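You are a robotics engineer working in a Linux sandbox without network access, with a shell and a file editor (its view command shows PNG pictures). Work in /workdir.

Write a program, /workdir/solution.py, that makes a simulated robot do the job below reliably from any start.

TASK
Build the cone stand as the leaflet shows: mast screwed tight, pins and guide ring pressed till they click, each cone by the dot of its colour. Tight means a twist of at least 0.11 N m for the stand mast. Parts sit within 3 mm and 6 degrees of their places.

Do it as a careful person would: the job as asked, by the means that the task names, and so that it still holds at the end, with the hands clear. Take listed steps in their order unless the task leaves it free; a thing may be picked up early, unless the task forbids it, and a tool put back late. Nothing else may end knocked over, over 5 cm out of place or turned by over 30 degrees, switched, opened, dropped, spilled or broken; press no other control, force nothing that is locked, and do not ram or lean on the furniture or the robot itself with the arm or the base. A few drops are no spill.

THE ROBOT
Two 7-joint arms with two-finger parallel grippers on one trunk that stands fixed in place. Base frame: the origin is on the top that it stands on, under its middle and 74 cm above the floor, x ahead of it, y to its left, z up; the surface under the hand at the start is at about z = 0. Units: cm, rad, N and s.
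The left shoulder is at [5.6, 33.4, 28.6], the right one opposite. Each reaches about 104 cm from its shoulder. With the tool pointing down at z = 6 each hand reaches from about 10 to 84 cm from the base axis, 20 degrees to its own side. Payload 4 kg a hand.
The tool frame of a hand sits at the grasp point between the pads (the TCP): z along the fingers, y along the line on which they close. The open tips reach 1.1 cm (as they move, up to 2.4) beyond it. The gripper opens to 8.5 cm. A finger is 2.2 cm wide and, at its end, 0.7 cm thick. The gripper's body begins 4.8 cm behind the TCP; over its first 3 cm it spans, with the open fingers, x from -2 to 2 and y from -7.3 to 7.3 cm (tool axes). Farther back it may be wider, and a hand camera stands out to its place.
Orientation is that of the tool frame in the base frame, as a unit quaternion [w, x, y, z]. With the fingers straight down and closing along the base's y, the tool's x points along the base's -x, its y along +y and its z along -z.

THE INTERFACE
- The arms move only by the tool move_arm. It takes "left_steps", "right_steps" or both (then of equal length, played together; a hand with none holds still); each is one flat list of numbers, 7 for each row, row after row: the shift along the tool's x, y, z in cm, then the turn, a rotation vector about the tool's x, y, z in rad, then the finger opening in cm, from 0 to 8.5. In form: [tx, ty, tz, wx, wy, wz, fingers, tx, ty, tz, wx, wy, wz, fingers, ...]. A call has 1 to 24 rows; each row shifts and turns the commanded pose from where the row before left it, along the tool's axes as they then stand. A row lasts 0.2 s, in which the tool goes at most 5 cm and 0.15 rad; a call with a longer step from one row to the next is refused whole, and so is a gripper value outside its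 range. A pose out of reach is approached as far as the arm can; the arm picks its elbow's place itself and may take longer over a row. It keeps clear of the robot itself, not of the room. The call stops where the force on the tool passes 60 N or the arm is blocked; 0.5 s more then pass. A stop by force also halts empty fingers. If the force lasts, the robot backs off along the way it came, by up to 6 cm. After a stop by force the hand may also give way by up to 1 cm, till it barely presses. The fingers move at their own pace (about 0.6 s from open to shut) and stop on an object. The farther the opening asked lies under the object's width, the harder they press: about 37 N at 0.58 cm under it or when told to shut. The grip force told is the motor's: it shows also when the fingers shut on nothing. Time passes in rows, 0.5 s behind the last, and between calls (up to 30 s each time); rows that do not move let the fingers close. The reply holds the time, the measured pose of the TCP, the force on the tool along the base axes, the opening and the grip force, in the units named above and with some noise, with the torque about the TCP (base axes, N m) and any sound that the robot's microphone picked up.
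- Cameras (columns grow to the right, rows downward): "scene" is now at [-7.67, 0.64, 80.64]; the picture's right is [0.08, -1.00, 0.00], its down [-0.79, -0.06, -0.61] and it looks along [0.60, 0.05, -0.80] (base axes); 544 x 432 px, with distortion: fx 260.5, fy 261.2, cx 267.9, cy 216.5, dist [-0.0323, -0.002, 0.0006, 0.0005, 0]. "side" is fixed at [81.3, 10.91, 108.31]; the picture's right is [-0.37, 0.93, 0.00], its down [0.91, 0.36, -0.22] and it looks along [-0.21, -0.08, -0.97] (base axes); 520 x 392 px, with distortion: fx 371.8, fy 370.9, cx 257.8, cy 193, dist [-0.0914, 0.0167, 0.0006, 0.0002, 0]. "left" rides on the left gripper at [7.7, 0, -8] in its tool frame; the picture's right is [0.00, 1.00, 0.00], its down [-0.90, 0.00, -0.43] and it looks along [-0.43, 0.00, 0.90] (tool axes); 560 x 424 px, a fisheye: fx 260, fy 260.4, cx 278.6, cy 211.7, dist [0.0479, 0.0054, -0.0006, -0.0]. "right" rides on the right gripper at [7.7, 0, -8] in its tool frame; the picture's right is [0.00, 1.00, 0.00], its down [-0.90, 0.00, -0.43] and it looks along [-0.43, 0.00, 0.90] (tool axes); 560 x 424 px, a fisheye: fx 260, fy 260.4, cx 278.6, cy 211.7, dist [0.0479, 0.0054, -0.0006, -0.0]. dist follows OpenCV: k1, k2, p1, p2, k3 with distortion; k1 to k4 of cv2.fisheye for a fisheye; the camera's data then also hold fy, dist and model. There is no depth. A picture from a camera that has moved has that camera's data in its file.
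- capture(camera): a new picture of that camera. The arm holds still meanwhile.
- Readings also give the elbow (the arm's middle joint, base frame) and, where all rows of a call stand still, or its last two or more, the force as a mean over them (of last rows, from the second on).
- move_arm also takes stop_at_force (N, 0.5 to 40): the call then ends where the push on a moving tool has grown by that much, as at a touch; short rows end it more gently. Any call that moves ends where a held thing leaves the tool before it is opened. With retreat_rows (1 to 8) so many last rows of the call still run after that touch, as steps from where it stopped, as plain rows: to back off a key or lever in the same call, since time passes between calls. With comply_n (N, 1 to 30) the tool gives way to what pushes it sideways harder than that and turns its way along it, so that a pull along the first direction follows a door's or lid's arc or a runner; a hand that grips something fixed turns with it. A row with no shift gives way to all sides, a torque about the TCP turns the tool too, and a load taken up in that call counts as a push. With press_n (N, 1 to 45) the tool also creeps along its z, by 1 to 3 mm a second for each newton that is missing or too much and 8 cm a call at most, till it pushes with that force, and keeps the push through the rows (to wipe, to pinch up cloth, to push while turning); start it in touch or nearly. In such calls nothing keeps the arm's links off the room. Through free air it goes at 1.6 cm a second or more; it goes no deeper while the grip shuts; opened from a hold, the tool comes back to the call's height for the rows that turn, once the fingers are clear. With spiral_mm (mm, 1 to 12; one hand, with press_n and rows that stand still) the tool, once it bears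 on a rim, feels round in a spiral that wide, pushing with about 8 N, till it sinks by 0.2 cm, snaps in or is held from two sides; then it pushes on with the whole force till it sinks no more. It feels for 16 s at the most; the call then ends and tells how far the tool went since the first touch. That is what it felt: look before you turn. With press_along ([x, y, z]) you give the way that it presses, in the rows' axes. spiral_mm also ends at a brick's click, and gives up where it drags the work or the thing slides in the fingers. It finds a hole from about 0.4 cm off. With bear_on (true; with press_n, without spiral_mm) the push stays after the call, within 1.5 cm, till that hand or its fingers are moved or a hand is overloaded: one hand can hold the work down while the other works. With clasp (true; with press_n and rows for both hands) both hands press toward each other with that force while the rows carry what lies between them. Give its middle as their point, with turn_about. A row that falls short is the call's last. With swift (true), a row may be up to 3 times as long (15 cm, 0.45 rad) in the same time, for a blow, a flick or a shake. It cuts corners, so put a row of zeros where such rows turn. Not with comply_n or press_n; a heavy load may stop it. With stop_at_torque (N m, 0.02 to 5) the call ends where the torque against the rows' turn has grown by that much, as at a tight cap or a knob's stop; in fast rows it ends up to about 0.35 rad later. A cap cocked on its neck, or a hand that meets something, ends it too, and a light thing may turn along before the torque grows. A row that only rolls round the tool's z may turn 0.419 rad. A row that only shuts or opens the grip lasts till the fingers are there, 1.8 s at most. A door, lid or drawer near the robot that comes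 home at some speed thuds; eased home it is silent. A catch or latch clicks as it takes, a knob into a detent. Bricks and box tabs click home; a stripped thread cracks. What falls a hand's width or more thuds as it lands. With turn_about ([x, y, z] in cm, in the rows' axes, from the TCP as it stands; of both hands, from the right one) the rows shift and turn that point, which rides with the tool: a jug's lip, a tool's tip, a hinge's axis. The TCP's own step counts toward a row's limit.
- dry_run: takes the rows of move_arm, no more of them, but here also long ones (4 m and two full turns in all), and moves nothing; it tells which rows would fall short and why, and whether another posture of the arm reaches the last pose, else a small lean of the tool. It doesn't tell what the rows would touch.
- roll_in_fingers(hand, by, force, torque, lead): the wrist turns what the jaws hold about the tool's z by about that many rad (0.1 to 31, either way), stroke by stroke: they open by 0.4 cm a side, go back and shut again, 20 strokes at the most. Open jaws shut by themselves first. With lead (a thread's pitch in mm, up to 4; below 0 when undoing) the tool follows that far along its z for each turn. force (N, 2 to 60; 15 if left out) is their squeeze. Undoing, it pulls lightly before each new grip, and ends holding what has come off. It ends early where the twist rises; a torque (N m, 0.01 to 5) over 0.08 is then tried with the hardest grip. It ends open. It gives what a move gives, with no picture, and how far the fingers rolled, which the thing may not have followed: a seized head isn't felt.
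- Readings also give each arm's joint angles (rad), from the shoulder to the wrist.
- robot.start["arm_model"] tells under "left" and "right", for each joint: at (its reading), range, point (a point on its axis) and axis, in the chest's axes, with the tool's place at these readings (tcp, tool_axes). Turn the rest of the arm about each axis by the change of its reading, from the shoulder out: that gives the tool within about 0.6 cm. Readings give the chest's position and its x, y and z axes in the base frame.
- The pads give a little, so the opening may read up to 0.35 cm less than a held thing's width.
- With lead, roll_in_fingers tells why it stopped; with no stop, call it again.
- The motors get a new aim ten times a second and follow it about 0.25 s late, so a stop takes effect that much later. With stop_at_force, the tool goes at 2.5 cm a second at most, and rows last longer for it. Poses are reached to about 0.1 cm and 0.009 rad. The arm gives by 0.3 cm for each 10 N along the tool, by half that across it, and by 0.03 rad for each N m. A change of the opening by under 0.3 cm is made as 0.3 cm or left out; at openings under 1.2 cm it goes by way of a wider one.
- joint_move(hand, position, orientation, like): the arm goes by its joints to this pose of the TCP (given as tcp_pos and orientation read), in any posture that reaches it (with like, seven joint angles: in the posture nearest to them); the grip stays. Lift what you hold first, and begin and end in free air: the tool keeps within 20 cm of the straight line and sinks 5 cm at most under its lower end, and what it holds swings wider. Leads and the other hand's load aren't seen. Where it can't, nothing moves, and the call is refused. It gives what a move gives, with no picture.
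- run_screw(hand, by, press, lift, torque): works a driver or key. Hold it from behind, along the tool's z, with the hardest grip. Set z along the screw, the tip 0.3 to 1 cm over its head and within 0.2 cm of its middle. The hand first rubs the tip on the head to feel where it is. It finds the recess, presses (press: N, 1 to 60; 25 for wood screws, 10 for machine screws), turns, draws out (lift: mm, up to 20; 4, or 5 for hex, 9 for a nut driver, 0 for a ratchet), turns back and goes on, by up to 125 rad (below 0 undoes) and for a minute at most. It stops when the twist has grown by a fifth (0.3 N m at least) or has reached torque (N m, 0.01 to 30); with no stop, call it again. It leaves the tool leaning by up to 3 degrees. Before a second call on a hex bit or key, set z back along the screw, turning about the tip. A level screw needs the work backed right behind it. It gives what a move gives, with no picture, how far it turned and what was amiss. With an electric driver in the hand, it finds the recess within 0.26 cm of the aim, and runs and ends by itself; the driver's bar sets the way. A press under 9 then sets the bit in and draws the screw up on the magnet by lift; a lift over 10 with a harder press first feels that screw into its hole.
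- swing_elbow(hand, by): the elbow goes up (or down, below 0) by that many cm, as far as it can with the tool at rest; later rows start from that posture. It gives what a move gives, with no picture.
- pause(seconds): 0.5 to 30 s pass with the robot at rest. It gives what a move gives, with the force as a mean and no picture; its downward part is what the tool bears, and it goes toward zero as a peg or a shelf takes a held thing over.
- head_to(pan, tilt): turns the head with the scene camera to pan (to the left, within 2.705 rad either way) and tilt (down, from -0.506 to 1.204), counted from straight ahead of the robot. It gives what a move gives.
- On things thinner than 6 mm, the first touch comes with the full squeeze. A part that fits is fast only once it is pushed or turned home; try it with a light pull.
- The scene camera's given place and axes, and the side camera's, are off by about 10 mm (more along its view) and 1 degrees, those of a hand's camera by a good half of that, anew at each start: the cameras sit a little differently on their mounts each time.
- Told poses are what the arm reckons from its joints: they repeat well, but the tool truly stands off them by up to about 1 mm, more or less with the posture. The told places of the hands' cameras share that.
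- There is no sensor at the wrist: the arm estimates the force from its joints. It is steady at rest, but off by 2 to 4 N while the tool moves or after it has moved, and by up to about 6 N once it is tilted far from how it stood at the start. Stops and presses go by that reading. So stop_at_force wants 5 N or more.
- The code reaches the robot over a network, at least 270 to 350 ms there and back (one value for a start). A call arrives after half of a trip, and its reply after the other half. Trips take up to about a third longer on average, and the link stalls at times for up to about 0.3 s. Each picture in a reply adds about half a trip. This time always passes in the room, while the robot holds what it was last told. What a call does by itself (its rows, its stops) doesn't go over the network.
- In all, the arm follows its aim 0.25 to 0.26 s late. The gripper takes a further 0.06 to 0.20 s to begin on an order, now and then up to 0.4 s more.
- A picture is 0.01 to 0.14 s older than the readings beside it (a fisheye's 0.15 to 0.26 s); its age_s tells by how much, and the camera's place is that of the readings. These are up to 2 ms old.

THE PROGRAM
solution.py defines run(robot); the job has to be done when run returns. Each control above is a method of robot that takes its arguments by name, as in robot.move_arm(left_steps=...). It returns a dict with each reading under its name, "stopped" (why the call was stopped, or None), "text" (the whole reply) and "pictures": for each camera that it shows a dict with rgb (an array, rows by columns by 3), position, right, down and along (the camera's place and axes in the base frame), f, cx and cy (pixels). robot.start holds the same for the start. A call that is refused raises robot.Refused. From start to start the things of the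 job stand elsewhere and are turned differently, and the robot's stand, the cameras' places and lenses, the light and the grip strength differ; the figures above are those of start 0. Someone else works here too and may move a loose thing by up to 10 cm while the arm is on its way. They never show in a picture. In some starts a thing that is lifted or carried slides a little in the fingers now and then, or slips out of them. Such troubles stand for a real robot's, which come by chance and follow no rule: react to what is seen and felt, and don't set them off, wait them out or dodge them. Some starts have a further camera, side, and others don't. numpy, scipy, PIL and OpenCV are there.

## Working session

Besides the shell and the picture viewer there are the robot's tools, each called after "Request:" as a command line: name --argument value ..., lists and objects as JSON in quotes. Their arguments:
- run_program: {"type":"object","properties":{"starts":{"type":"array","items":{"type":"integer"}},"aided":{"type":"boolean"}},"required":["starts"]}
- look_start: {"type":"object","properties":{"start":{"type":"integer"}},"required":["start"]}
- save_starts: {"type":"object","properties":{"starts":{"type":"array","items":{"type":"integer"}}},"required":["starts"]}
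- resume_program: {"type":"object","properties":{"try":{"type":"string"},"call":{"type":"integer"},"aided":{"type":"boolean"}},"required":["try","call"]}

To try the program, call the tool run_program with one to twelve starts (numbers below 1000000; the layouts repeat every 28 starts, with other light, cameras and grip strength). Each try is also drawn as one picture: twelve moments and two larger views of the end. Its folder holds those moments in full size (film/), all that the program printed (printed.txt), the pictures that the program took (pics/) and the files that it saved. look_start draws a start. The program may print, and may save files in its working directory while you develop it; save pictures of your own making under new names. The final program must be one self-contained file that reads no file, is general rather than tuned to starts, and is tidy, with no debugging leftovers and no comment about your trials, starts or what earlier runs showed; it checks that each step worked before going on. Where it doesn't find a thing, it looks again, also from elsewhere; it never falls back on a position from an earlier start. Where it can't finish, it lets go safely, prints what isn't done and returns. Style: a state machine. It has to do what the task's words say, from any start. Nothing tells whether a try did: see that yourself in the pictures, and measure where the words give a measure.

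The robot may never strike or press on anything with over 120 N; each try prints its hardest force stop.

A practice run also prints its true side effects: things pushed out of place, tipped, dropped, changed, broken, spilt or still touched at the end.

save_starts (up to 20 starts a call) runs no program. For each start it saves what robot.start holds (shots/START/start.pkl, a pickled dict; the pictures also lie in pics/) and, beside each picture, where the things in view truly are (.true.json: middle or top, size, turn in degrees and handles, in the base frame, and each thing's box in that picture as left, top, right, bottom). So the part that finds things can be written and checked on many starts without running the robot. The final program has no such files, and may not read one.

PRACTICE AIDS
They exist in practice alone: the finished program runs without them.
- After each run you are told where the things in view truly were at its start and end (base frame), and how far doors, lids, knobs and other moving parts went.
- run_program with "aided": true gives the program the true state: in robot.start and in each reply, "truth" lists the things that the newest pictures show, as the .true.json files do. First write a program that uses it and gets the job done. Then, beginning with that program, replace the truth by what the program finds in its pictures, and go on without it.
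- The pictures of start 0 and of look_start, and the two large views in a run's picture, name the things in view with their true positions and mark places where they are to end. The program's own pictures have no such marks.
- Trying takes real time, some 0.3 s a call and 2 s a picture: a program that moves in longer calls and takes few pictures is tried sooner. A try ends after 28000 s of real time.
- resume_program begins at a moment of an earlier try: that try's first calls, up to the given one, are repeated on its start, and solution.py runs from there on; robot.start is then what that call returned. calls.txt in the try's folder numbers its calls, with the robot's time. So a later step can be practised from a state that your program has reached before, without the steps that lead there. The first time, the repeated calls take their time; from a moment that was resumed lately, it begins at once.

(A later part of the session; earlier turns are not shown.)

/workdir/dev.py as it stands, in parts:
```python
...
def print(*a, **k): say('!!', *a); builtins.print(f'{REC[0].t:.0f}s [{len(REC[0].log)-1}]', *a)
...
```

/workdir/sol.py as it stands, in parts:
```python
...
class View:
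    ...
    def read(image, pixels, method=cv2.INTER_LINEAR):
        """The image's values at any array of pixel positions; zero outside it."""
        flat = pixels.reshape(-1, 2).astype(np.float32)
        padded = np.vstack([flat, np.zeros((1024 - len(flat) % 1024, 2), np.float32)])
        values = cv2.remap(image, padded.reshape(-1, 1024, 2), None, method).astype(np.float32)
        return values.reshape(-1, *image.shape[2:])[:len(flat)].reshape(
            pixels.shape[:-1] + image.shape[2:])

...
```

```bash
cd /workdir; for r in runs/01[6-9]_* runs/02[0-4]_*; do [ -f $r/dev.txt ] || continue; if grep -q 'pin does not go in' $r/dev.txt; then echo "== $r"; grep -B7 -A14 'pin does not go in' $r/dev.txt | grep -E "press_n|stop_at|fit_held|!!" | cut -c1-150; fi; done 2>/dev/null | head -120
```

```text
== runs/017_start45
      [313]  {'stop_at_force': 6} touch  at [0.05, -0.07, 2.38] ax [-0.007, -0.001] F [0.7, -0.1, 1.9] op 0.76
      [314]  {'press_n': 12}   at [0.1, -0.11, 2.35] ax [-0.007, -0.0] F [-0.6, 2.2, 12.0] op 0.76
      [315]  {'stop_at_force': 6} touch  at [0.15, -0.11, 2.3] ax [-0.007, -0.001] F [2.8, 0.0, 1.6] op 0.76
!! insert: the pin does not go in
      fit_held pin x1 share 0.71 SLID moved [-0.18, -0.13, -0.88] [-1.0, 1.4, 0.0] ERR [-0.09, -0.09, -0.86] tilt 1/1 was ERR [-0.02, -0.04, 0.02] 
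      fit_held pin x2 share 0.70  moved [0.01, 0.01, -0.01] [0.0, -0.0, -0.0] ERR [-0.01, -0.14, 0.01] tilt 0/1 was ERR [-0.02, -0.14, 0.02] 
      [324]  {'stop_at_force': 6} touch  at [0.03, 0.04, 2.14] ax [0.003, 0.001] F [-0.2, 0.1, 0.0] op 0.76
      [325]  {'press_n': 12}   at [-0.0, -0.2, 1.85] ax [0.001, 0.009] F [2.3, 2.0, 11.3] op 0.76
      [326]  {'stop_at_force': 6} touch  at [-0.03, -0.1, 1.87] ax [-0.0, 0.012] F [1.7, -1.2, 1.3] op 0.76
      [327]  {'press_n': 10, 'spiral_mm': 3}   at [0.06, -0.35, 1.84] ax [-0.003, -0.006] F [-0.6, 6.9, 8.0] op 0.76
      [328]  {'stop_at_force': 6} touch  at [0.02, -0.37, 1.84] ax [-0.001, -0.002] F [0.8, 1.5, 3.2] op 0.76
!! insert: the pin does not go in
!! examine: the base is not where it was
!! carry: the left hand fell short of [ 47. -10.   8.]
!! give_up: the left hand fell short of [77. 26.  9.]
      [348]  {'stop_at_force': 8} touch  
!! Not done: pin, pin, holder, holder, holder, holder, green cone, blue cone, red cone, yellow cone, guide ring
== runs/019_start70
      [169]  {'stop_at_force': 6} touch  at [-0.04, -0.0, 1.59] ax [-0.001, 0.002] F [-1.7, 0.8, -0.2] op 0.8
      [170]  {'press_n': 12}   at [-0.02, -0.01, 1.6] ax [-0.007, 0.004] F [-4.7, 2.0, 13.8] op 0.8
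      [171]  {'stop_at_force': 6} touch  at [-0.13, 0.03, 1.57] ax [-0.003, 0.002] F [-0.6, 0.6, 0.0] op 0.8
!! insert: the pin does not go in
      fit_held pin x2 share 0.72  moved [0.14, -0.0, 0.05] [-0.0, -0.4, -0.0] ERR [0.06, -0.03, -0.08] tilt 0/1 was ERR [-0.05, -0.03, -0.13] 
      [179]  {'stop_at_force': 6} touch  at [0.06, 0.02, 1.42] ax [0.0, -0.006] F [1.7, -0.7, -0.9] op 0.8
      [180]  {'press_n': 12}   at [0.05, 0.02, 1.11] ax [-0.012, -0.002] F [1.9, -1.1, 10.1] op 0.8
      [181]  {'stop_at_force': 6} touch  at [0.03, 0.1, 1.0] ax [-0.01, -0.004] F [0.0, -0.3, -0.6] op 0.8
      [182]  {'press_n': 16}   at [0.04, 0.09, 0.98] ax [-0.016, -0.004] F [-3.9, 2.1, 18.2] op 0.8
      [183]  {'press_n': 24}  snap at [0.07, 0.09, 0.55] ax [-0.022, 0.0] F [-3.0, 1.6, 24.1] op 0.8
== runs/020_start102
      [226]  {'stop_at_force': 6} touch  at [-0.06, -0.01, 1.75] ax [-0.002, 0.001] F [-2.5, -0.4, 0.2] op 0.8
      [227]  {'press_n': 12}   at [-0.05, -0.02, 1.75] ax [-0.001, 0.005] F [-4.4, 0.3, 13.0] op 0.8
!! enter: the pin does not go in
      fit_held pin x2 share 0.72  moved [-0.05, 0.01, -0.1] [0.0, 0.2, -0.0] ERR [-0.11, -0.01, -0.05] tilt 0/0 was ERR [-0.08, -0.02, 0.05] 
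      [239]  {'stop_at_force': 6} touch  at [0.07, 0.04, 1.57] ax [-0.003, -0.002] F [-0.3, -1.1, -0.9] op 0.8
      [240]  {'press_n': 12}   at [0.07, 0.09, 0.91] ax [0.001, 0.006] F [-2.5, 0.0, 10.5] op 0.8
      [241]  {'stop_at_force': 6}  snap at [0.1, 0.08, 0.51] ax [-0.001, 0.006] F [-4.1, 0.1, 15.3] op 0.8
== runs/020_start104
      fit_held pin x2 share 0.78  moved [-0.01, 0.0, 0.05] [0.0, 0.1, -0.0] ERR [-0.06, -0.12, -0.02] tilt 0/0 was ERR [-0.05, -0.12, -0.07] 
      [220]  {'stop_at_force': 6} touch  at [0.05, -0.04, 1.74] ax [-0.005, 0.002] F [-1.2, 0.7, -0.4] op 0.81
      [221]  {'press_n': 12}   at [0.04, -0.02, 1.71] ax [-0.013, 0.006] F [-1.5, 1.2, 12.7] op 0.81
!! enter: the pin does not go in
      fit_held pin x2 share 0.70  moved [0.04, 0.0, 0.03] [0.0, -0.1, 0.0] ERR [-0.02, -0.1, 0.05] tilt 1/1 was ERR [-0.05, -0.1, 0.01] 
      [236]  {'stop_at_force': 6} touch  at [-0.04, 0.04, 1.77] ax [0.009, -0.005] F [0.5, -0.1, 0.3] op 0.81
      [237]  {'press_n': 12}   at [-0.13, 0.08, 1.11] ax [0.003, -0.001] F [-1.8, 2.6, 11.5] op 0.81
      [238]  {'stop_at_force': 6} touch snap at [-0.21, 0.15, 0.81] ax [0.003, -0.005] F [1.0, 0.9, -3.4] op 0.81
== runs/021_start110
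      [272]  {'stop_at_force': 6} touch  at [-0.04, -0.03, 1.64] ax [0.002, -0.002] F [0.1, 0.7, 1.2] op 0.79
      [273]  {'press_n': 12}   at [-0.03, -0.04, 1.65] ax [-0.004, 0.0] F [-3.1, 1.4, 13.4] op 0.79
      [274]  {'press_n': 5}   at [-0.02, -0.04, 1.65] ax [-0.002, -0.002] F [-1.6, 0.6, 4.8] op 0.79
!! enter: the pin does not go in
      fit_held pin x2 share 0.70  moved [0.08, 0.01, 0.09] [0.0, -0.2, -0.0] ERR [-0.0, -0.02, 0.04] tilt 0/0 was ERR [-0.07, -0.02, -0.05] 
      [284]  {'stop_at_force': 6} touch  at [0.04, -0.06, 1.5] ax [-0.003, 0.006] F [0.9, 0.3, 1.2] op 0.79
      [285]  {'press_n': 12}   at [0.0, -0.0, 1.11] ax [-0.011, 0.01] F [0.5, 0.3, 11.3] op 0.79
      [286]  {'stop_at_force': 6} touch snap at [-0.16, 0.12, 0.74] ax [-0.003, 0.006] F [-0.6, 1.1, -4.1] op 0.79
      [287]  {'press_n': 16}   at [-0.25, 0.23, 0.6] ax [-0.011, 0.008] F [-1.8, 2.0, 17.2] op 0.79
== runs/021_start113
      [344]  {'stop_at_force': 6} touch  at [0.04, -0.0, 1.6] ax [0.001, -0.005] F [0.4, -3.7, 1.5] op 0.81
      [345]  {'press_n': 12}   at [0.04, -0.01, 1.6] ax [-0.0, 0.002] F [-0.7, -3.1, 12.2] op 0.81
      [346]  {'press_n': 5}   at [0.05, -0.0, 1.6] ax [-0.002, -0.002] F [-0.3, -2.9, 5.8] op 0.81
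!! enter: the pin does not go in
      fit_held pin x2 share 0.70  moved [0.01, 0.06, 0.06] [0.2, -0.0, -0.0] ERR [-0.05, -0.05, -0.14] tilt 0/0 was ERR [-0.05, -0.1, -0.2] 
      [357]  {'stop_at_force': 6} touch  at [-0.01, -0.04, 1.56] ax [-0.004, -0.002] F [-0.8, -4.2, 0.9] op 0.81
      [358]  {'press_n': 12}   at [-0.02, -0.05, 1.55] ax [-0.003, 0.002] F [-2.8, -3.5, 12.0] op 0.81
      [359]  {'press_n': 9, 'spiral_mm': 3}   at [-0.59, 0.62, 0.95] ax [0.023, 0.022] F [1.6, -6.4, 6.1] op 0.81
      [360]  {'stop_at_force': 6} touch  at [-0.59, 0.64, 0.95] ax [0.024, 0.02] F [-1.2, -1.6, -0.8] op 0.81
      [361]  {'press_n': 16}   at [-0.59, 0.62, 0.9] ax [0.025, 0.025] F [-4.5, -0.1, 16.9] op 0.81
== runs/023_start118
      [490]  {'stop_at_force': 6} touch  at [0.02, 0.07, 1.56] ax [0.002, 0.002] F [-1.0, -0.7, 1.2] op 0.77
      [491]  {'press_n': 12}   at [0.03, 0.07, 1.56] ax [0.0, 0.001] F [-2.5, 1.0, 13.3] op 0.77
      [492]  {'press_n': 5}   at [0.03, 0.07, 1.56] ax [0.002, -0.0] F [-1.9, -0.1, 5.7] op 0.77
!! enter: the pin does not go in
      fit_held pin x2 share 0.76  moved [0.0, 0.09, 0.1] [0.3, -0.0, -0.0] ERR [-0.04, -0.07, -0.15] tilt 0/0 was ERR [-0.04, -0.14, -0.24] 
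      [505]  {'stop_at_force': 6} touch  at [0.03, -0.06, 1.29] ax [0.004, 0.006] F [-0.6, -1.0, 1.7] op 0.77
      [506]  {'stop_at_force': 6} touch  at [-0.04, -0.12, 0.96] ax [0.004, 0.006] F [-0.3, -2.9, 1.6] op 0.77
      [507]  {'press_n': 16}  snap at [-0.04, -0.1, 0.48] ax [0.001, 0.009] F [-2.0, -1.7, 11.4] op 0.77
== runs/024_start108
      [256]  {'stop_at_force': 6} touch  at [0.04, -0.01, 1.56] ax [-0.003, 0.001] F [2.3, -0.1, 4.1] op 0.8
      [257]  {'press_n': 12}   at [0.04, -0.0, 1.47] ax [-0.008, -0.004] F [2.0, -0.4, 11.4] op 0.8
      [258]  {'press_n': 5}   at [-0.01, 0.01, 1.51] ax [-0.006, -0.005] F [4.1, -0.5, 4.0] op 0.8
!! enter: the pin does not go in
      fit_held pin x2 share 0.74  moved [0.0, -0.03, 0.15] [-0.1, -0.0, -0.0] ERR [0.05, -0.01, 0.18] tilt 0/0 was ERR [0.05, 0.01, 0.03] 
      [268]  {'stop_at_force': 6} touch  at [0.01, 0.01, 1.87] ax [-0.002, -0.002] F [1.9, -1.6, 1.5] op 0.8
      [269]  {'press_n': 12}   at [-0.03, -0.02, 1.41] ax [-0.005, 0.001] F [0.9, -1.4, 8.5] op 0.8
      [270]  {'press_n': 9, 'spiral_mm': 3}   at [-0.76, 0.09, 1.23] ax [0.002, 0.016] F [0.3, -4.0, 8.7] op 0.8
      [271]  {'stop_at_force': 6} touch  at [-0.75, 0.08, 1.23] ax [-0.002, 0.012] F [1.5, 0.2, 1.2] op 0.8
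      [272]  {'press_n': 16}   at [-0.74, 0.08, 1.23] ax [-0.006, 0.011] F [-1.2, 1.6, 17.0] op 0.8
      [273]  {'press_n': 24}   at [-0.72, 0.08, 1.17] ax [-0.01, 0.012] F [-1.5, 1.3, 25.2] op 0.8
== runs/024_start123
      [230]  {'stop_at_force': 6} touch  at [0.09, 0.01, 1.77] ax [-0.0, -0.002] F [-1.2, 1.0, 1.3] op 0.79
      [231]  {'press_n': 12}   at [0.08, 0.0, 1.77] ax [-0.006, -0.0] F [-2.6, 1.1, 12.7] op 0.79
      [232]  {'press_n': 5}   at [0.07, 0.01, 1.77] ax [-0.002, -0.004] F [-1.6, 1.1, 5.0] op 0.79
!! enter: the pin does not go in
      fit_held pin x2 share 0.75  moved [0.07, 0.0, 0.07] [0.0, -0.2, -0.0] ERR [0.03, 0.01, 0.04] tilt 0/0 was ERR [-0.02, 0.01, -0.03] 
      [245]  {'stop_at_force': 6} touch  at [0.07, -0.05, 1.48] ax [0.004, -0.003] F [0.0, 1.2, 0.7] op 0.76
      [246]  {'press_n': 12}   at [0.04, -0.01, 1.15] ax [-0.006, -0.0] F [0.2, 1.7, 11.2] op 0.76
      [247]  {'stop_at_force': 6} touch  at [0.01, 0.01, 1.08] ax [-0.008, -0.0] F [2.5, 1.0, 0.4] op 0.76
== runs/024_start126
      [315]  {'stop_at_force': 6} touch  at [0.06, 0.01, 1.62] ax [0.003, -0.003] F [-1.2, -0.1, -0.4] op 0.8
      [316]  {'press_n': 12}   at [0.06, -0.01, 1.61] ax [-0.004, 0.002] F [-3.3, 1.7, 13.2] op 0.8
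      [317]  {'press_n': 5}   at [0.06, 0.03, 1.38] ax [-0.002, 0.0] F [-0.8, 0.9, 4.7] op 0.8
!! enter: the pin does not go in
      fit_held pin x2 share 0.36 SLID moved [-0.01, 0.4, -0.5] [0.2, 0.0, 0.0] ERR [0.02, 0.45, -0.53] tilt 0/0 was ERR [0.02, 0.06, -0.03] 
      [331]  {'stop_at_force': 6} touch  at [0.02, 0.05, 0.65] ax [-0.004, -0.016] F [-0.6, -0.4, -4.5] op 0.76
      [332]  {'press_n': 16}   at [0.04, 0.03, 0.48] ax [-0.012, -0.01] F [-2.5, 0.9, 16.6] op 0.76
      [333]  {'press_n': 24}  snap at [0.1, 0.03, 0.06] ax [-0.019, -0.003] F [-1.2, 1.2, 23.9] op 0.76
      [334]  {'press_n': 16}   at [0.09, 0.03, 0.06] ax [-0.015, -0.004] F [-0.6, 0.8, 16.1] op 0.76
```

```bash
cd /workdir; cat > t58.py <<'E'
import re,glob,numpy as np
rows=[]
for f in sorted(glob.glob('runs/02[0-4]_*/dev.txt')):
    L=open(f).read().split('\n'); kind=None; err=None
    for i,l in enumerate(L):
        m=re.search(r'choose (\w+ ?\w*) at',l)
        if m: kind=m.group(1)
        m=re.search(r'fit_held pin x2.*ERR \[([^\]]*)\] tilt',l)
        if m: err=eval(m.group(1))
        if kind=='pin' and re.search(r' align $',l):
            seq=[]
            for k in L[i+1:]:
                m=re.search(r"\{'(\w+)': (\d+)(.*?)\} +(touch)? *(snap)? *at \[([^\]]*)\].*F \[([^\]]*)\]",k)
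                if m: seq.append((m.group(1)[0]+m.group(2)+('S' if 'spiral' in m.group(3) else ''),eval(m.group(6))[2],bool(m.group(5))))
                if ' release' in k or k.startswith('!!'): break
            if seq and seq[0][1]>1.35: print(f[5:17],np.round(err,2),' '.join(f'{a}:{z:.2f}{"*" if s else ""}' for a,z,s in seq),k[:30] if k.startswith('!!') else '')
            rows.append(seq[0][1] if seq else np.nan)
print(len(rows),np.nanpercentile(rows,[0,25,50,75,90,100]))
E
python t58.py
```

```text
020_start100 [0.06 0.03 0.  ] s6:1.44 p12:1.10 s6:0.97 p16:0.98 p24:0.59* 
020_start100 [-0.05  0.07 -0.07] s6:1.63 p12:1.16 s6:1.02 p16:1.02 p24:0.97 p31:0.49* 
020_start100 [-0.03  0.09  0.07] s6:1.50 p12:1.19 s6:1.04 p16:1.05 p24:1.00 p31:0.61* 
020_start102 [-0.04 -0.01  0.04] s6:1.75 p12:1.75 !! enter: the pin does not go 
020_start102 [-0.11 -0.01 -0.05] s6:1.57 p12:0.91 s6:0.51* 
020_start102 [-0.06 -0.06 -0.06] s6:1.47 p12:1.09 s6:0.95 p16:0.95 p24:0.55* 
020_start103 [-0.08  0.1  -0.03] s6:1.45 p12:1.13 s6:0.97 p16:0.97 p24:0.57* 
020_start103 [0.02 0.11 0.03] s6:1.37 p12:0.72 s6:0.62* 
020_start104 [-0.06 -0.12 -0.02] s6:1.74 p12:1.71 !! enter: the pin does not go 
020_start104 [-0.02 -0.1   0.05] s6:1.77 p12:1.11 s6:0.81* 
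020_start104 [-0.09 -0.03  0.03] s6:1.44 p12:1.07 s6:0.63* 
020_start104 [-0.03 -0.07 -0.02] s6:1.48 p12:1.13 s6:1.06 p16:1.06 p24:0.98 p31:0.45* 
020_start107 [-0.16 -0.06  0.1 ] s6:1.45 p12:1.21 s6:1.07 p16:1.06 p24:0.65* 
020_start107 [-0.06 -0.08  0.07] s6:1.47 p12:1.13 s6:0.89* 
020_start66/ [-0.03 -0.07  0.01] s6:1.51 p12:1.15 s6:1.04 p16:1.04 p24:0.97 p31:0.57* 
020_start66/ [-0.01 -0.02  0.03] s6:1.46 p12:1.16 s6:1.07 p16:1.06 p24:0.60* 
020_start66/ [-0.01 -0.03 -0.01] s6:1.50 p12:1.17 s6:1.01 p16:1.01 p24:0.62* 
020_start86/ [ 0.01  0.02 -0.01] s6:1.49 p12:1.11 s6:0.99 p16:0.98 p24:0.61* 
020_start86/ [ 0.05 -0.   -0.  ] s6:1.47 p12:1.10 s6:0.83 p16:0.65* 
020_start86/ [ 0.   -0.05 -0.03] s6:1.53 p12:1.08 s6:0.79 p16:0.61* 
020_start86/ [ 0.04 -0.02  0.02] s6:1.41 p12:0.94 s6:0.58* 
020_start87/ [-0.02 -0.09  0.05] s6:1.48 p12:1.16 s6:1.05 p16:1.03 p24:0.61* 
020_start87/ [ 0.06 -0.11  0.01] s6:1.49 p12:1.11 s6:1.00 p16:1.00 p24:0.61* 
020_start87/ [ 0.03 -0.18 -0.14] s6:1.36 p12:0.96 s6:0.85 p16:0.85 p24:0.45* 
020_start92/ [-0.01 -0.07  0.05] s6:1.46 p12:1.19 s6:1.05 p16:1.04 p24:0.62* 
020_start92/ [ 0.01 -0.02  0.02] s6:1.47 p12:1.10 s6:0.73* 
020_start92/ [ 0.02 -0.03 -0.08] s6:1.62 p12:1.14 s6:1.01 p16:1.00 p24:0.94 p31:0.57* 
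020_start99/ [ 0.05 -0.03 -0.02] s6:1.56 p12:1.24 s6:1.14 p16:1.13 p24:0.64* 
020_start99/ [ 0.01 -0.05 -0.09] s6:1.58 p12:0.94 s6:0.52* 
020_start99/ [ 0.   -0.01 -0.02] s6:1.43 p12:0.96 s6:0.63* 
020_start99/ [ 0.07 -0.02 -0.05] s6:1.45 p12:1.13 s6:1.00 p16:1.00 p24:0.57* 
021_start105 [ 0.05  0.03 -0.  ] s6:1.68 p12:1.09 s6:0.65* p16:0.65 
021_start105 [-0.15  0.    0.04] s6:1.36 p12:1.05 s6:0.63* p16:0.63 
021_start106 [-0.06 -0.11 -0.13] s6:1.61 p12:0.93 s6:0.53* p16:0.53 
021_start106 [ 0.06  0.02 -0.04] s6:1.47 p12:1.07 s6:1.00 p16:0.99 p24:0.58* p16:0.58 
021_start106 [ 0.02 -0.02  0.03] s6:1.40 p12:1.13 s6:0.98 p16:0.98 p24:0.55* p16:0.56 
021_start109 [-0.02  0.02  0.05] s6:1.46 p12:1.16 s6:1.03 p16:1.03 p24:0.59* p16:0.59 
021_start109 [ 0.01 -0.02  0.06] s6:1.48 p12:1.21 s6:1.06 p16:1.06 p24:1.03 p31:0.62* p16:0.61 
021_start109 [0.12 0.02 0.04] s6:1.47 !! enter: the pin has left the
021_start110 [-0.03 -0.09  0.02] s6:1.44 p12:1.04 s6:0.60* p16:0.60 
021_start110 [-0.03 -0.06 -0.02] s6:1.64 p12:1.65 p5:1.65 !! enter: the pin does not go 
021_start110 [-0.   -0.02  0.04] s6:1.50 p12:1.11 s6:0.74* p16:0.60 
021_start110 [ 0.01 -0.02 -0.01] s6:1.44 p12:1.11 s6:0.79* p16:0.59 
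021_start110 [ 0.03 -0.06  0.07] s6:1.50 p12:1.19 s6:1.08 p16:1.06 p24:0.59* p16:0.59 
021_start111 [-0.09  0.05 -0.05] s6:1.50 p12:1.12 s6:0.97 p16:0.96 p24:0.59* p16:0.59 
021_start111 [-0.01 -0.    0.05] s6:1.50 p12:1.17 s6:1.06 p16:1.06 p24:0.95 p31:0.57* p16:0.56 
021_start111 [-0.03 -0.03 -0.03] s6:1.50 p12:1.15 s6:1.05 p16:1.04 p24:0.98 p31:0.54* p16:0.53 
021_start112 [ 0.03 -0.11  0.02] s6:1.55 p12:1.14 s6:1.06 p16:1.04 p24:0.98 p31:0.54* p16:0.54 
021_start113 [-0.04  0.03 -0.01] s6:1.54 p12:1.14 s6:1.05 p16:1.04 p24:0.58* p16:0.58 
021_start113 [-0.03 -0.04 -0.04] s6:1.60 p12:1.08 s6:0.92 p16:0.92 p24:0.53* p16:0.53 
021_start113 [-0.03 -0.14 -0.17] s6:1.60 p12:1.60 p5:1.60 !! enter: the pin does not go 
021_start113 [-0.05 -0.05 -0.14] s6:1.56 p12:1.55 p9S:0.95 s6:0.95 p16:0.90 p24:0.46* p16:0.45 
021_start113 [-0.02  0.01  0.01] s6:1.46 p12:1.10 s6:0.98 p16:0.98 p24:0.61* p16:0.60 
023_start108 [ 0.03 -0.03  0.02] s6:1.38 p12:1.17 s6:1.02 p16:1.02 p24:0.60* p16:0.60 
023_start108 [-0.03  0.01  0.05] s6:1.50 p12:1.41 s6:1.11 p16:1.11 p24:1.01 p31:0.56* p16:0.56 
023_start108 [0.07 0.01 0.02] s6:1.48 p12:1.13 s6:0.98 p16:0.98 p24:0.61* p16:0.61 
023_start109 [-0.04 -0.03  0.04] s6:1.49 p12:1.15 s6:0.84 p16:0.63* p16:0.63 
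023_start109 [0.05 0.07 0.08] s6:1.53 p12:1.22 s6:1.15 p16:1.14 p24:0.64* p16:0.64 
023_start109 [-0.01 -0.07 -0.01] s6:1.51 p12:1.23 s6:1.07 p16:1.07 p24:0.63* p16:0.63 
023_start109 [0.07 0.05 0.05] s6:1.51 p12:1.38 s6:1.09 p16:1.08 p24:0.61* p16:0.61 
023_start112 [-0.11  0.   -0.03] s6:1.64 p12:1.01 s6:0.53* p16:0.53 
023_start112 [-0.07 -0.05 -0.08] s6:1.58 p12:0.93 s6:0.55* p16:0.55 
023_start112 [ 0.02 -0.08  0.01] s6:1.51 p12:1.10 s6:1.01 p16:1.01 p24:0.96 p31:0.58* p16:0.56 
023_start112 [ 0.07  0.05 -0.02] s6:1.66 p12:1.18 s6:1.05 p16:1.05 p24:0.64* p16:0.64 
023_start114 [-0.12  0.02 -0.04] s6:1.48 p12:1.21 s6:1.08 p16:1.08 p24:0.98 p31:0.53* p16:0.53 
023_start114 [ 0.04  0.03 -0.03] s6:1.50 p12:1.10 s6:1.05 p16:1.03 p24:0.92 p31:0.45* p16:0.45 
023_start115 [-0.13 -0.05 -0.03] s6:1.48 p12:1.19 s6:1.08 p16:1.08 p24:0.60* p16:0.60 
023_start115 [ 0.01  0.03 -0.05] s6:1.46 p12:1.10 s6:0.94 p16:0.95 p24:0.53* p16:0.53 
023_start115 [ 0.09  0.04 -0.02] s6:1.50 p12:1.13 s6:1.02 p16:1.02 p24:0.60* p16:0.60 
023_start115 [-0.08  0.12 -0.01] s6:1.43 p12:1.11 s6:1.00 p16:0.97 p24:0.93 p31:0.57* p16:0.56 
023_start116 [-0.03  0.03  0.2 ] s6:1.83 p12:1.35 s6:1.24 p16:1.24 p24:1.12 p31:0.69* p16:0.69 
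023_start116 [-0.03 -0.08  0.08] s6:1.49 p12:1.17 s6:0.85 p16:0.65* p16:0.65 
023_start116 [-0.01 -0.09 -0.02] s6:1.41 p12:1.05 s6:0.55* p16:0.55 
023_start118 [0.03 0.05 0.07] s6:1.71 p12:1.26 s6:1.10 p16:1.11 p24:1.04 p31:0.61* p16:0.61 
023_start118 [-0.03 -0.2  -0.26] s6:1.56 p12:1.56 p5:1.56 !! enter: the pin does not go 
023_start119 [-0.11  0.    0.03] s6:1.50 p12:1.16 s6:1.05 p16:1.05 p24:0.95 p31:0.58* p16:0.57 
023_start119 [ 0.03  0.04 -0.02] s6:1.41 p12:1.09 s6:0.99 p16:0.99 p24:0.90 p31:0.49* p16:0.49 
024_start108 [0.06 0.08 0.08] s6:1.52 p12:1.25 s6:1.10 p16:1.10 p24:0.70* p16:0.70 
024_start108 [0.07 0.   0.05] s6:1.56 p12:1.47 p5:1.51 !! enter: the pin does not go 
024_start108 [ 0.05 -0.01  0.18] s6:1.87 p12:1.41 p9S:1.23 s6:1.23 p16:1.23 p24:1.17 p31:0.78* p16:0.78 
024_start108 [ 0.08  0.05 -0.06] s6:1.69 p12:1.11 s6:0.93 p16:0.93 p24:0.58* p16:0.58 
024_start112 [-0.02 -0.03 -0.06] s6:1.46 p12:1.14 s6:1.02 p16:1.04 p24:0.94 p31:0.49* p16:0.49 
024_start112 [-0.06 -0.04 -0.01] s6:1.49 p12:1.20 s6:1.07 p16:1.07 p24:1.00 p31:0.58* p16:0.58 
024_start116 [-0.02  0.01  0.04] s6:1.46 p12:1.10 s6:0.61* p16:0.61 
024_start116 [-0.07  0.01  0.02] s6:1.42 p12:1.06 s6:0.60* p16:0.58 
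024_start116 [-0.08 -0.06 -0.05] s6:1.45 p12:1.10 s6:0.99 p16:0.99 p24:0.94 p31:0.50* p16:0.50 
024_start116 [0.03 0.01 0.04] s6:1.70 p12:1.14 s6:1.02 p16:1.02 p24:0.62* p16:0.62 
024_start120 [-0.06 -0.03 -0.05] s6:1.52 p12:1.43 s6:1.11 p16:1.12 p24:1.00 p31:0.51* p16:0.51 
024_start120 [-0.03 -0.04  0.01] s6:1.70 p12:1.35 s6:1.12 p16:1.12 p24:1.04 p31:0.61* p16:0.61 
024_start120 [ 0.   -0.05 -0.05] s6:1.48 p12:1.15 s6:1.03 p16:1.02 p24:0.62* p16:0.62 
024_start121 [ 0.02 -0.    0.02] s6:1.67 p12:1.14 s6:0.81 p16:0.63* p16:0.63 
024_start121 [ 0.05 -0.02  0.01] s6:1.53 p12:1.44 s6:1.06 p16:1.04 p24:0.59* p16:0.59 
024_start121 [ 0.01 -0.   -0.  ] s6:1.53 p12:1.21 s6:1.09 p16:1.10 p24:0.98 p31:0.60* p16:0.60 
024_start122 [-0.08 -0.03 -0.08] s6:1.71 p12:1.13 s6:0.97 p16:0.96 p24:0.57* p16:0.57 
024_start122 [-0.04  0.04 -0.09] s6:1.46 p12:1.12 s6:0.99 p16:0.99 p24:0.60* p16:0.60 
024_start122 [-0.04 -0.01  0.01] s6:1.41 p12:1.07 s6:0.62* p16:0.62 
024_start122 [0.01 0.06 0.05] s6:1.43 p12:1.17 s6:0.97 p16:0.96 p24:0.61* p16:0.61 
024_start123 [-0.04  0.05 -0.02] s6:1.77 p12:1.77 p5:1.77 !! enter: the pin does not go 
024_start123 [0.03 0.01 0.04] s6:1.48 p12:1.15 s6:1.08 p16:1.07 p24:0.63* p16:0.63 
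024_start123 [0.03 0.08 0.05] s6:1.47 p12:1.14 s6:0.97 p16:0.98 p24:0.59* p16:0.58 
024_start123 [ 0.    0.04 -0.06] s6:1.44 p12:1.12 s6:0.97 p16:0.97 p24:0.56* p16:0.56 
024_start123 [0.05 0.   0.03] s6:1.49 p12:1.17 s6:1.06 p16:1.06 p24:0.58* p16:0.58 
024_start124 [-0.11 -0.07  0.05] s6:1.52 p12:1.41 s6:1.16 p16:1.14 p24:1.04 p31:0.58* p16:0.57 
024_start124 [-0.02 -0.05  0.  ] s6:1.54 p12:1.17 s6:1.06 p16:1.06 p24:0.60* p16:0.60 
024_start124 [-0.1  -0.04 -0.  ] s6:1.51 p12:1.23 s6:1.06 p16:1.06 p24:0.61* p16:0.61 
024_start125 [-0.05  0.06 -0.  ] s6:1.44 p12:1.11 s6:0.96 p16:0.96 p24:0.59* p16:0.59 
024_start125 [ 0.    0.05 -0.01] s6:1.54 p12:1.22 s6:1.11 p16:1.11 p24:1.01 p31:0.56* p16:0.55 
024_start125 [ 0.04 -0.06 -0.17] s6:1.49 p12:0.85 s6:0.47* p16:0.47 
024_start125 [ 0.08  0.   -0.02] s6:1.47 p12:1.14 s6:0.97 p16:0.98 p24:0.61* p16:0.61 
024_start126 [0.01 0.   0.03] s6:1.50 p12:1.16 s6:1.02 p16:1.02 p24:0.58* p16:0.58 
024_start126 [-0.04  0.04 -0.02] s6:1.39 p12:1.09 s6:0.94 p16:0.80 p24:0.60* p16:0.60 
024_start126 [-0.03 -0.01 -0.05] s6:1.62 p12:1.61 p5:1.38 !! enter: the pin does not go 
148 [0.44   1.3725 1.47   1.5275 1.64   1.87  ]
```

```bash
cd /workdir; ls; wc -l src/*.py; cat build.sh
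```

```text
build.sh
c1.pkl
c2.pkl
cache
cal14.pkl
corr0_left.npy
corr0_right.npy
crop.py
dev.py
dev_tail.py
e1.py
e2.py
ed.py
exp1.py
explib.sh
lib0.py
m_scene.png
mem.py
memlog.txt
mock.out
mock.py
mont.py
mounts0.pkl
o1.txt
o2.txt
offs.py
pics
prof.out
prof.py
runs
shots
sol.py
solution.py
src
src_v1
src_v2
src_v3
src_v4
src_v5
start0
t.py
t1.py
t10.py
t11.py
t12.py
t13.py
t14.py
t15.py
t16.py
t17.py
t18.py
t19.py
t2.py
t20.py
t21.py
t22.py
t23.py
t24.py
t25.py
t26.py
t27.py
t28.py
t29.py
t3.py
t30.py
t31.py
t32.py
t33.py
t34.py
t35.out
t35.py
t36.py
t37.py
t38.py
t39.py
t4.py
t40.py
t41.py
t42.py
t43.py
t44.py
t5.py
t50.py
t51.py
t52.py
t53.py
t54.pkl
t54.py
t55.py
t56.py
t57.py
t58.py
t6.py
t7.py
t8.py
t9.py
tr.py
truthlist.py
tu.py
v.png
v2.png
v3.png
vis0.py
   298 src/a_geometry.py
   400 src/b_vision.py
   226 src/c_search.py
   245 src/d_planning.py
   190 src/e_hand.py
   394 src/f_bench.py
   537 src/g_job.py
  2290 total
cd /workdir; cat src/[a-z]_*.py > sol.py; cat sol.py dev_tail.py > dev.py
```

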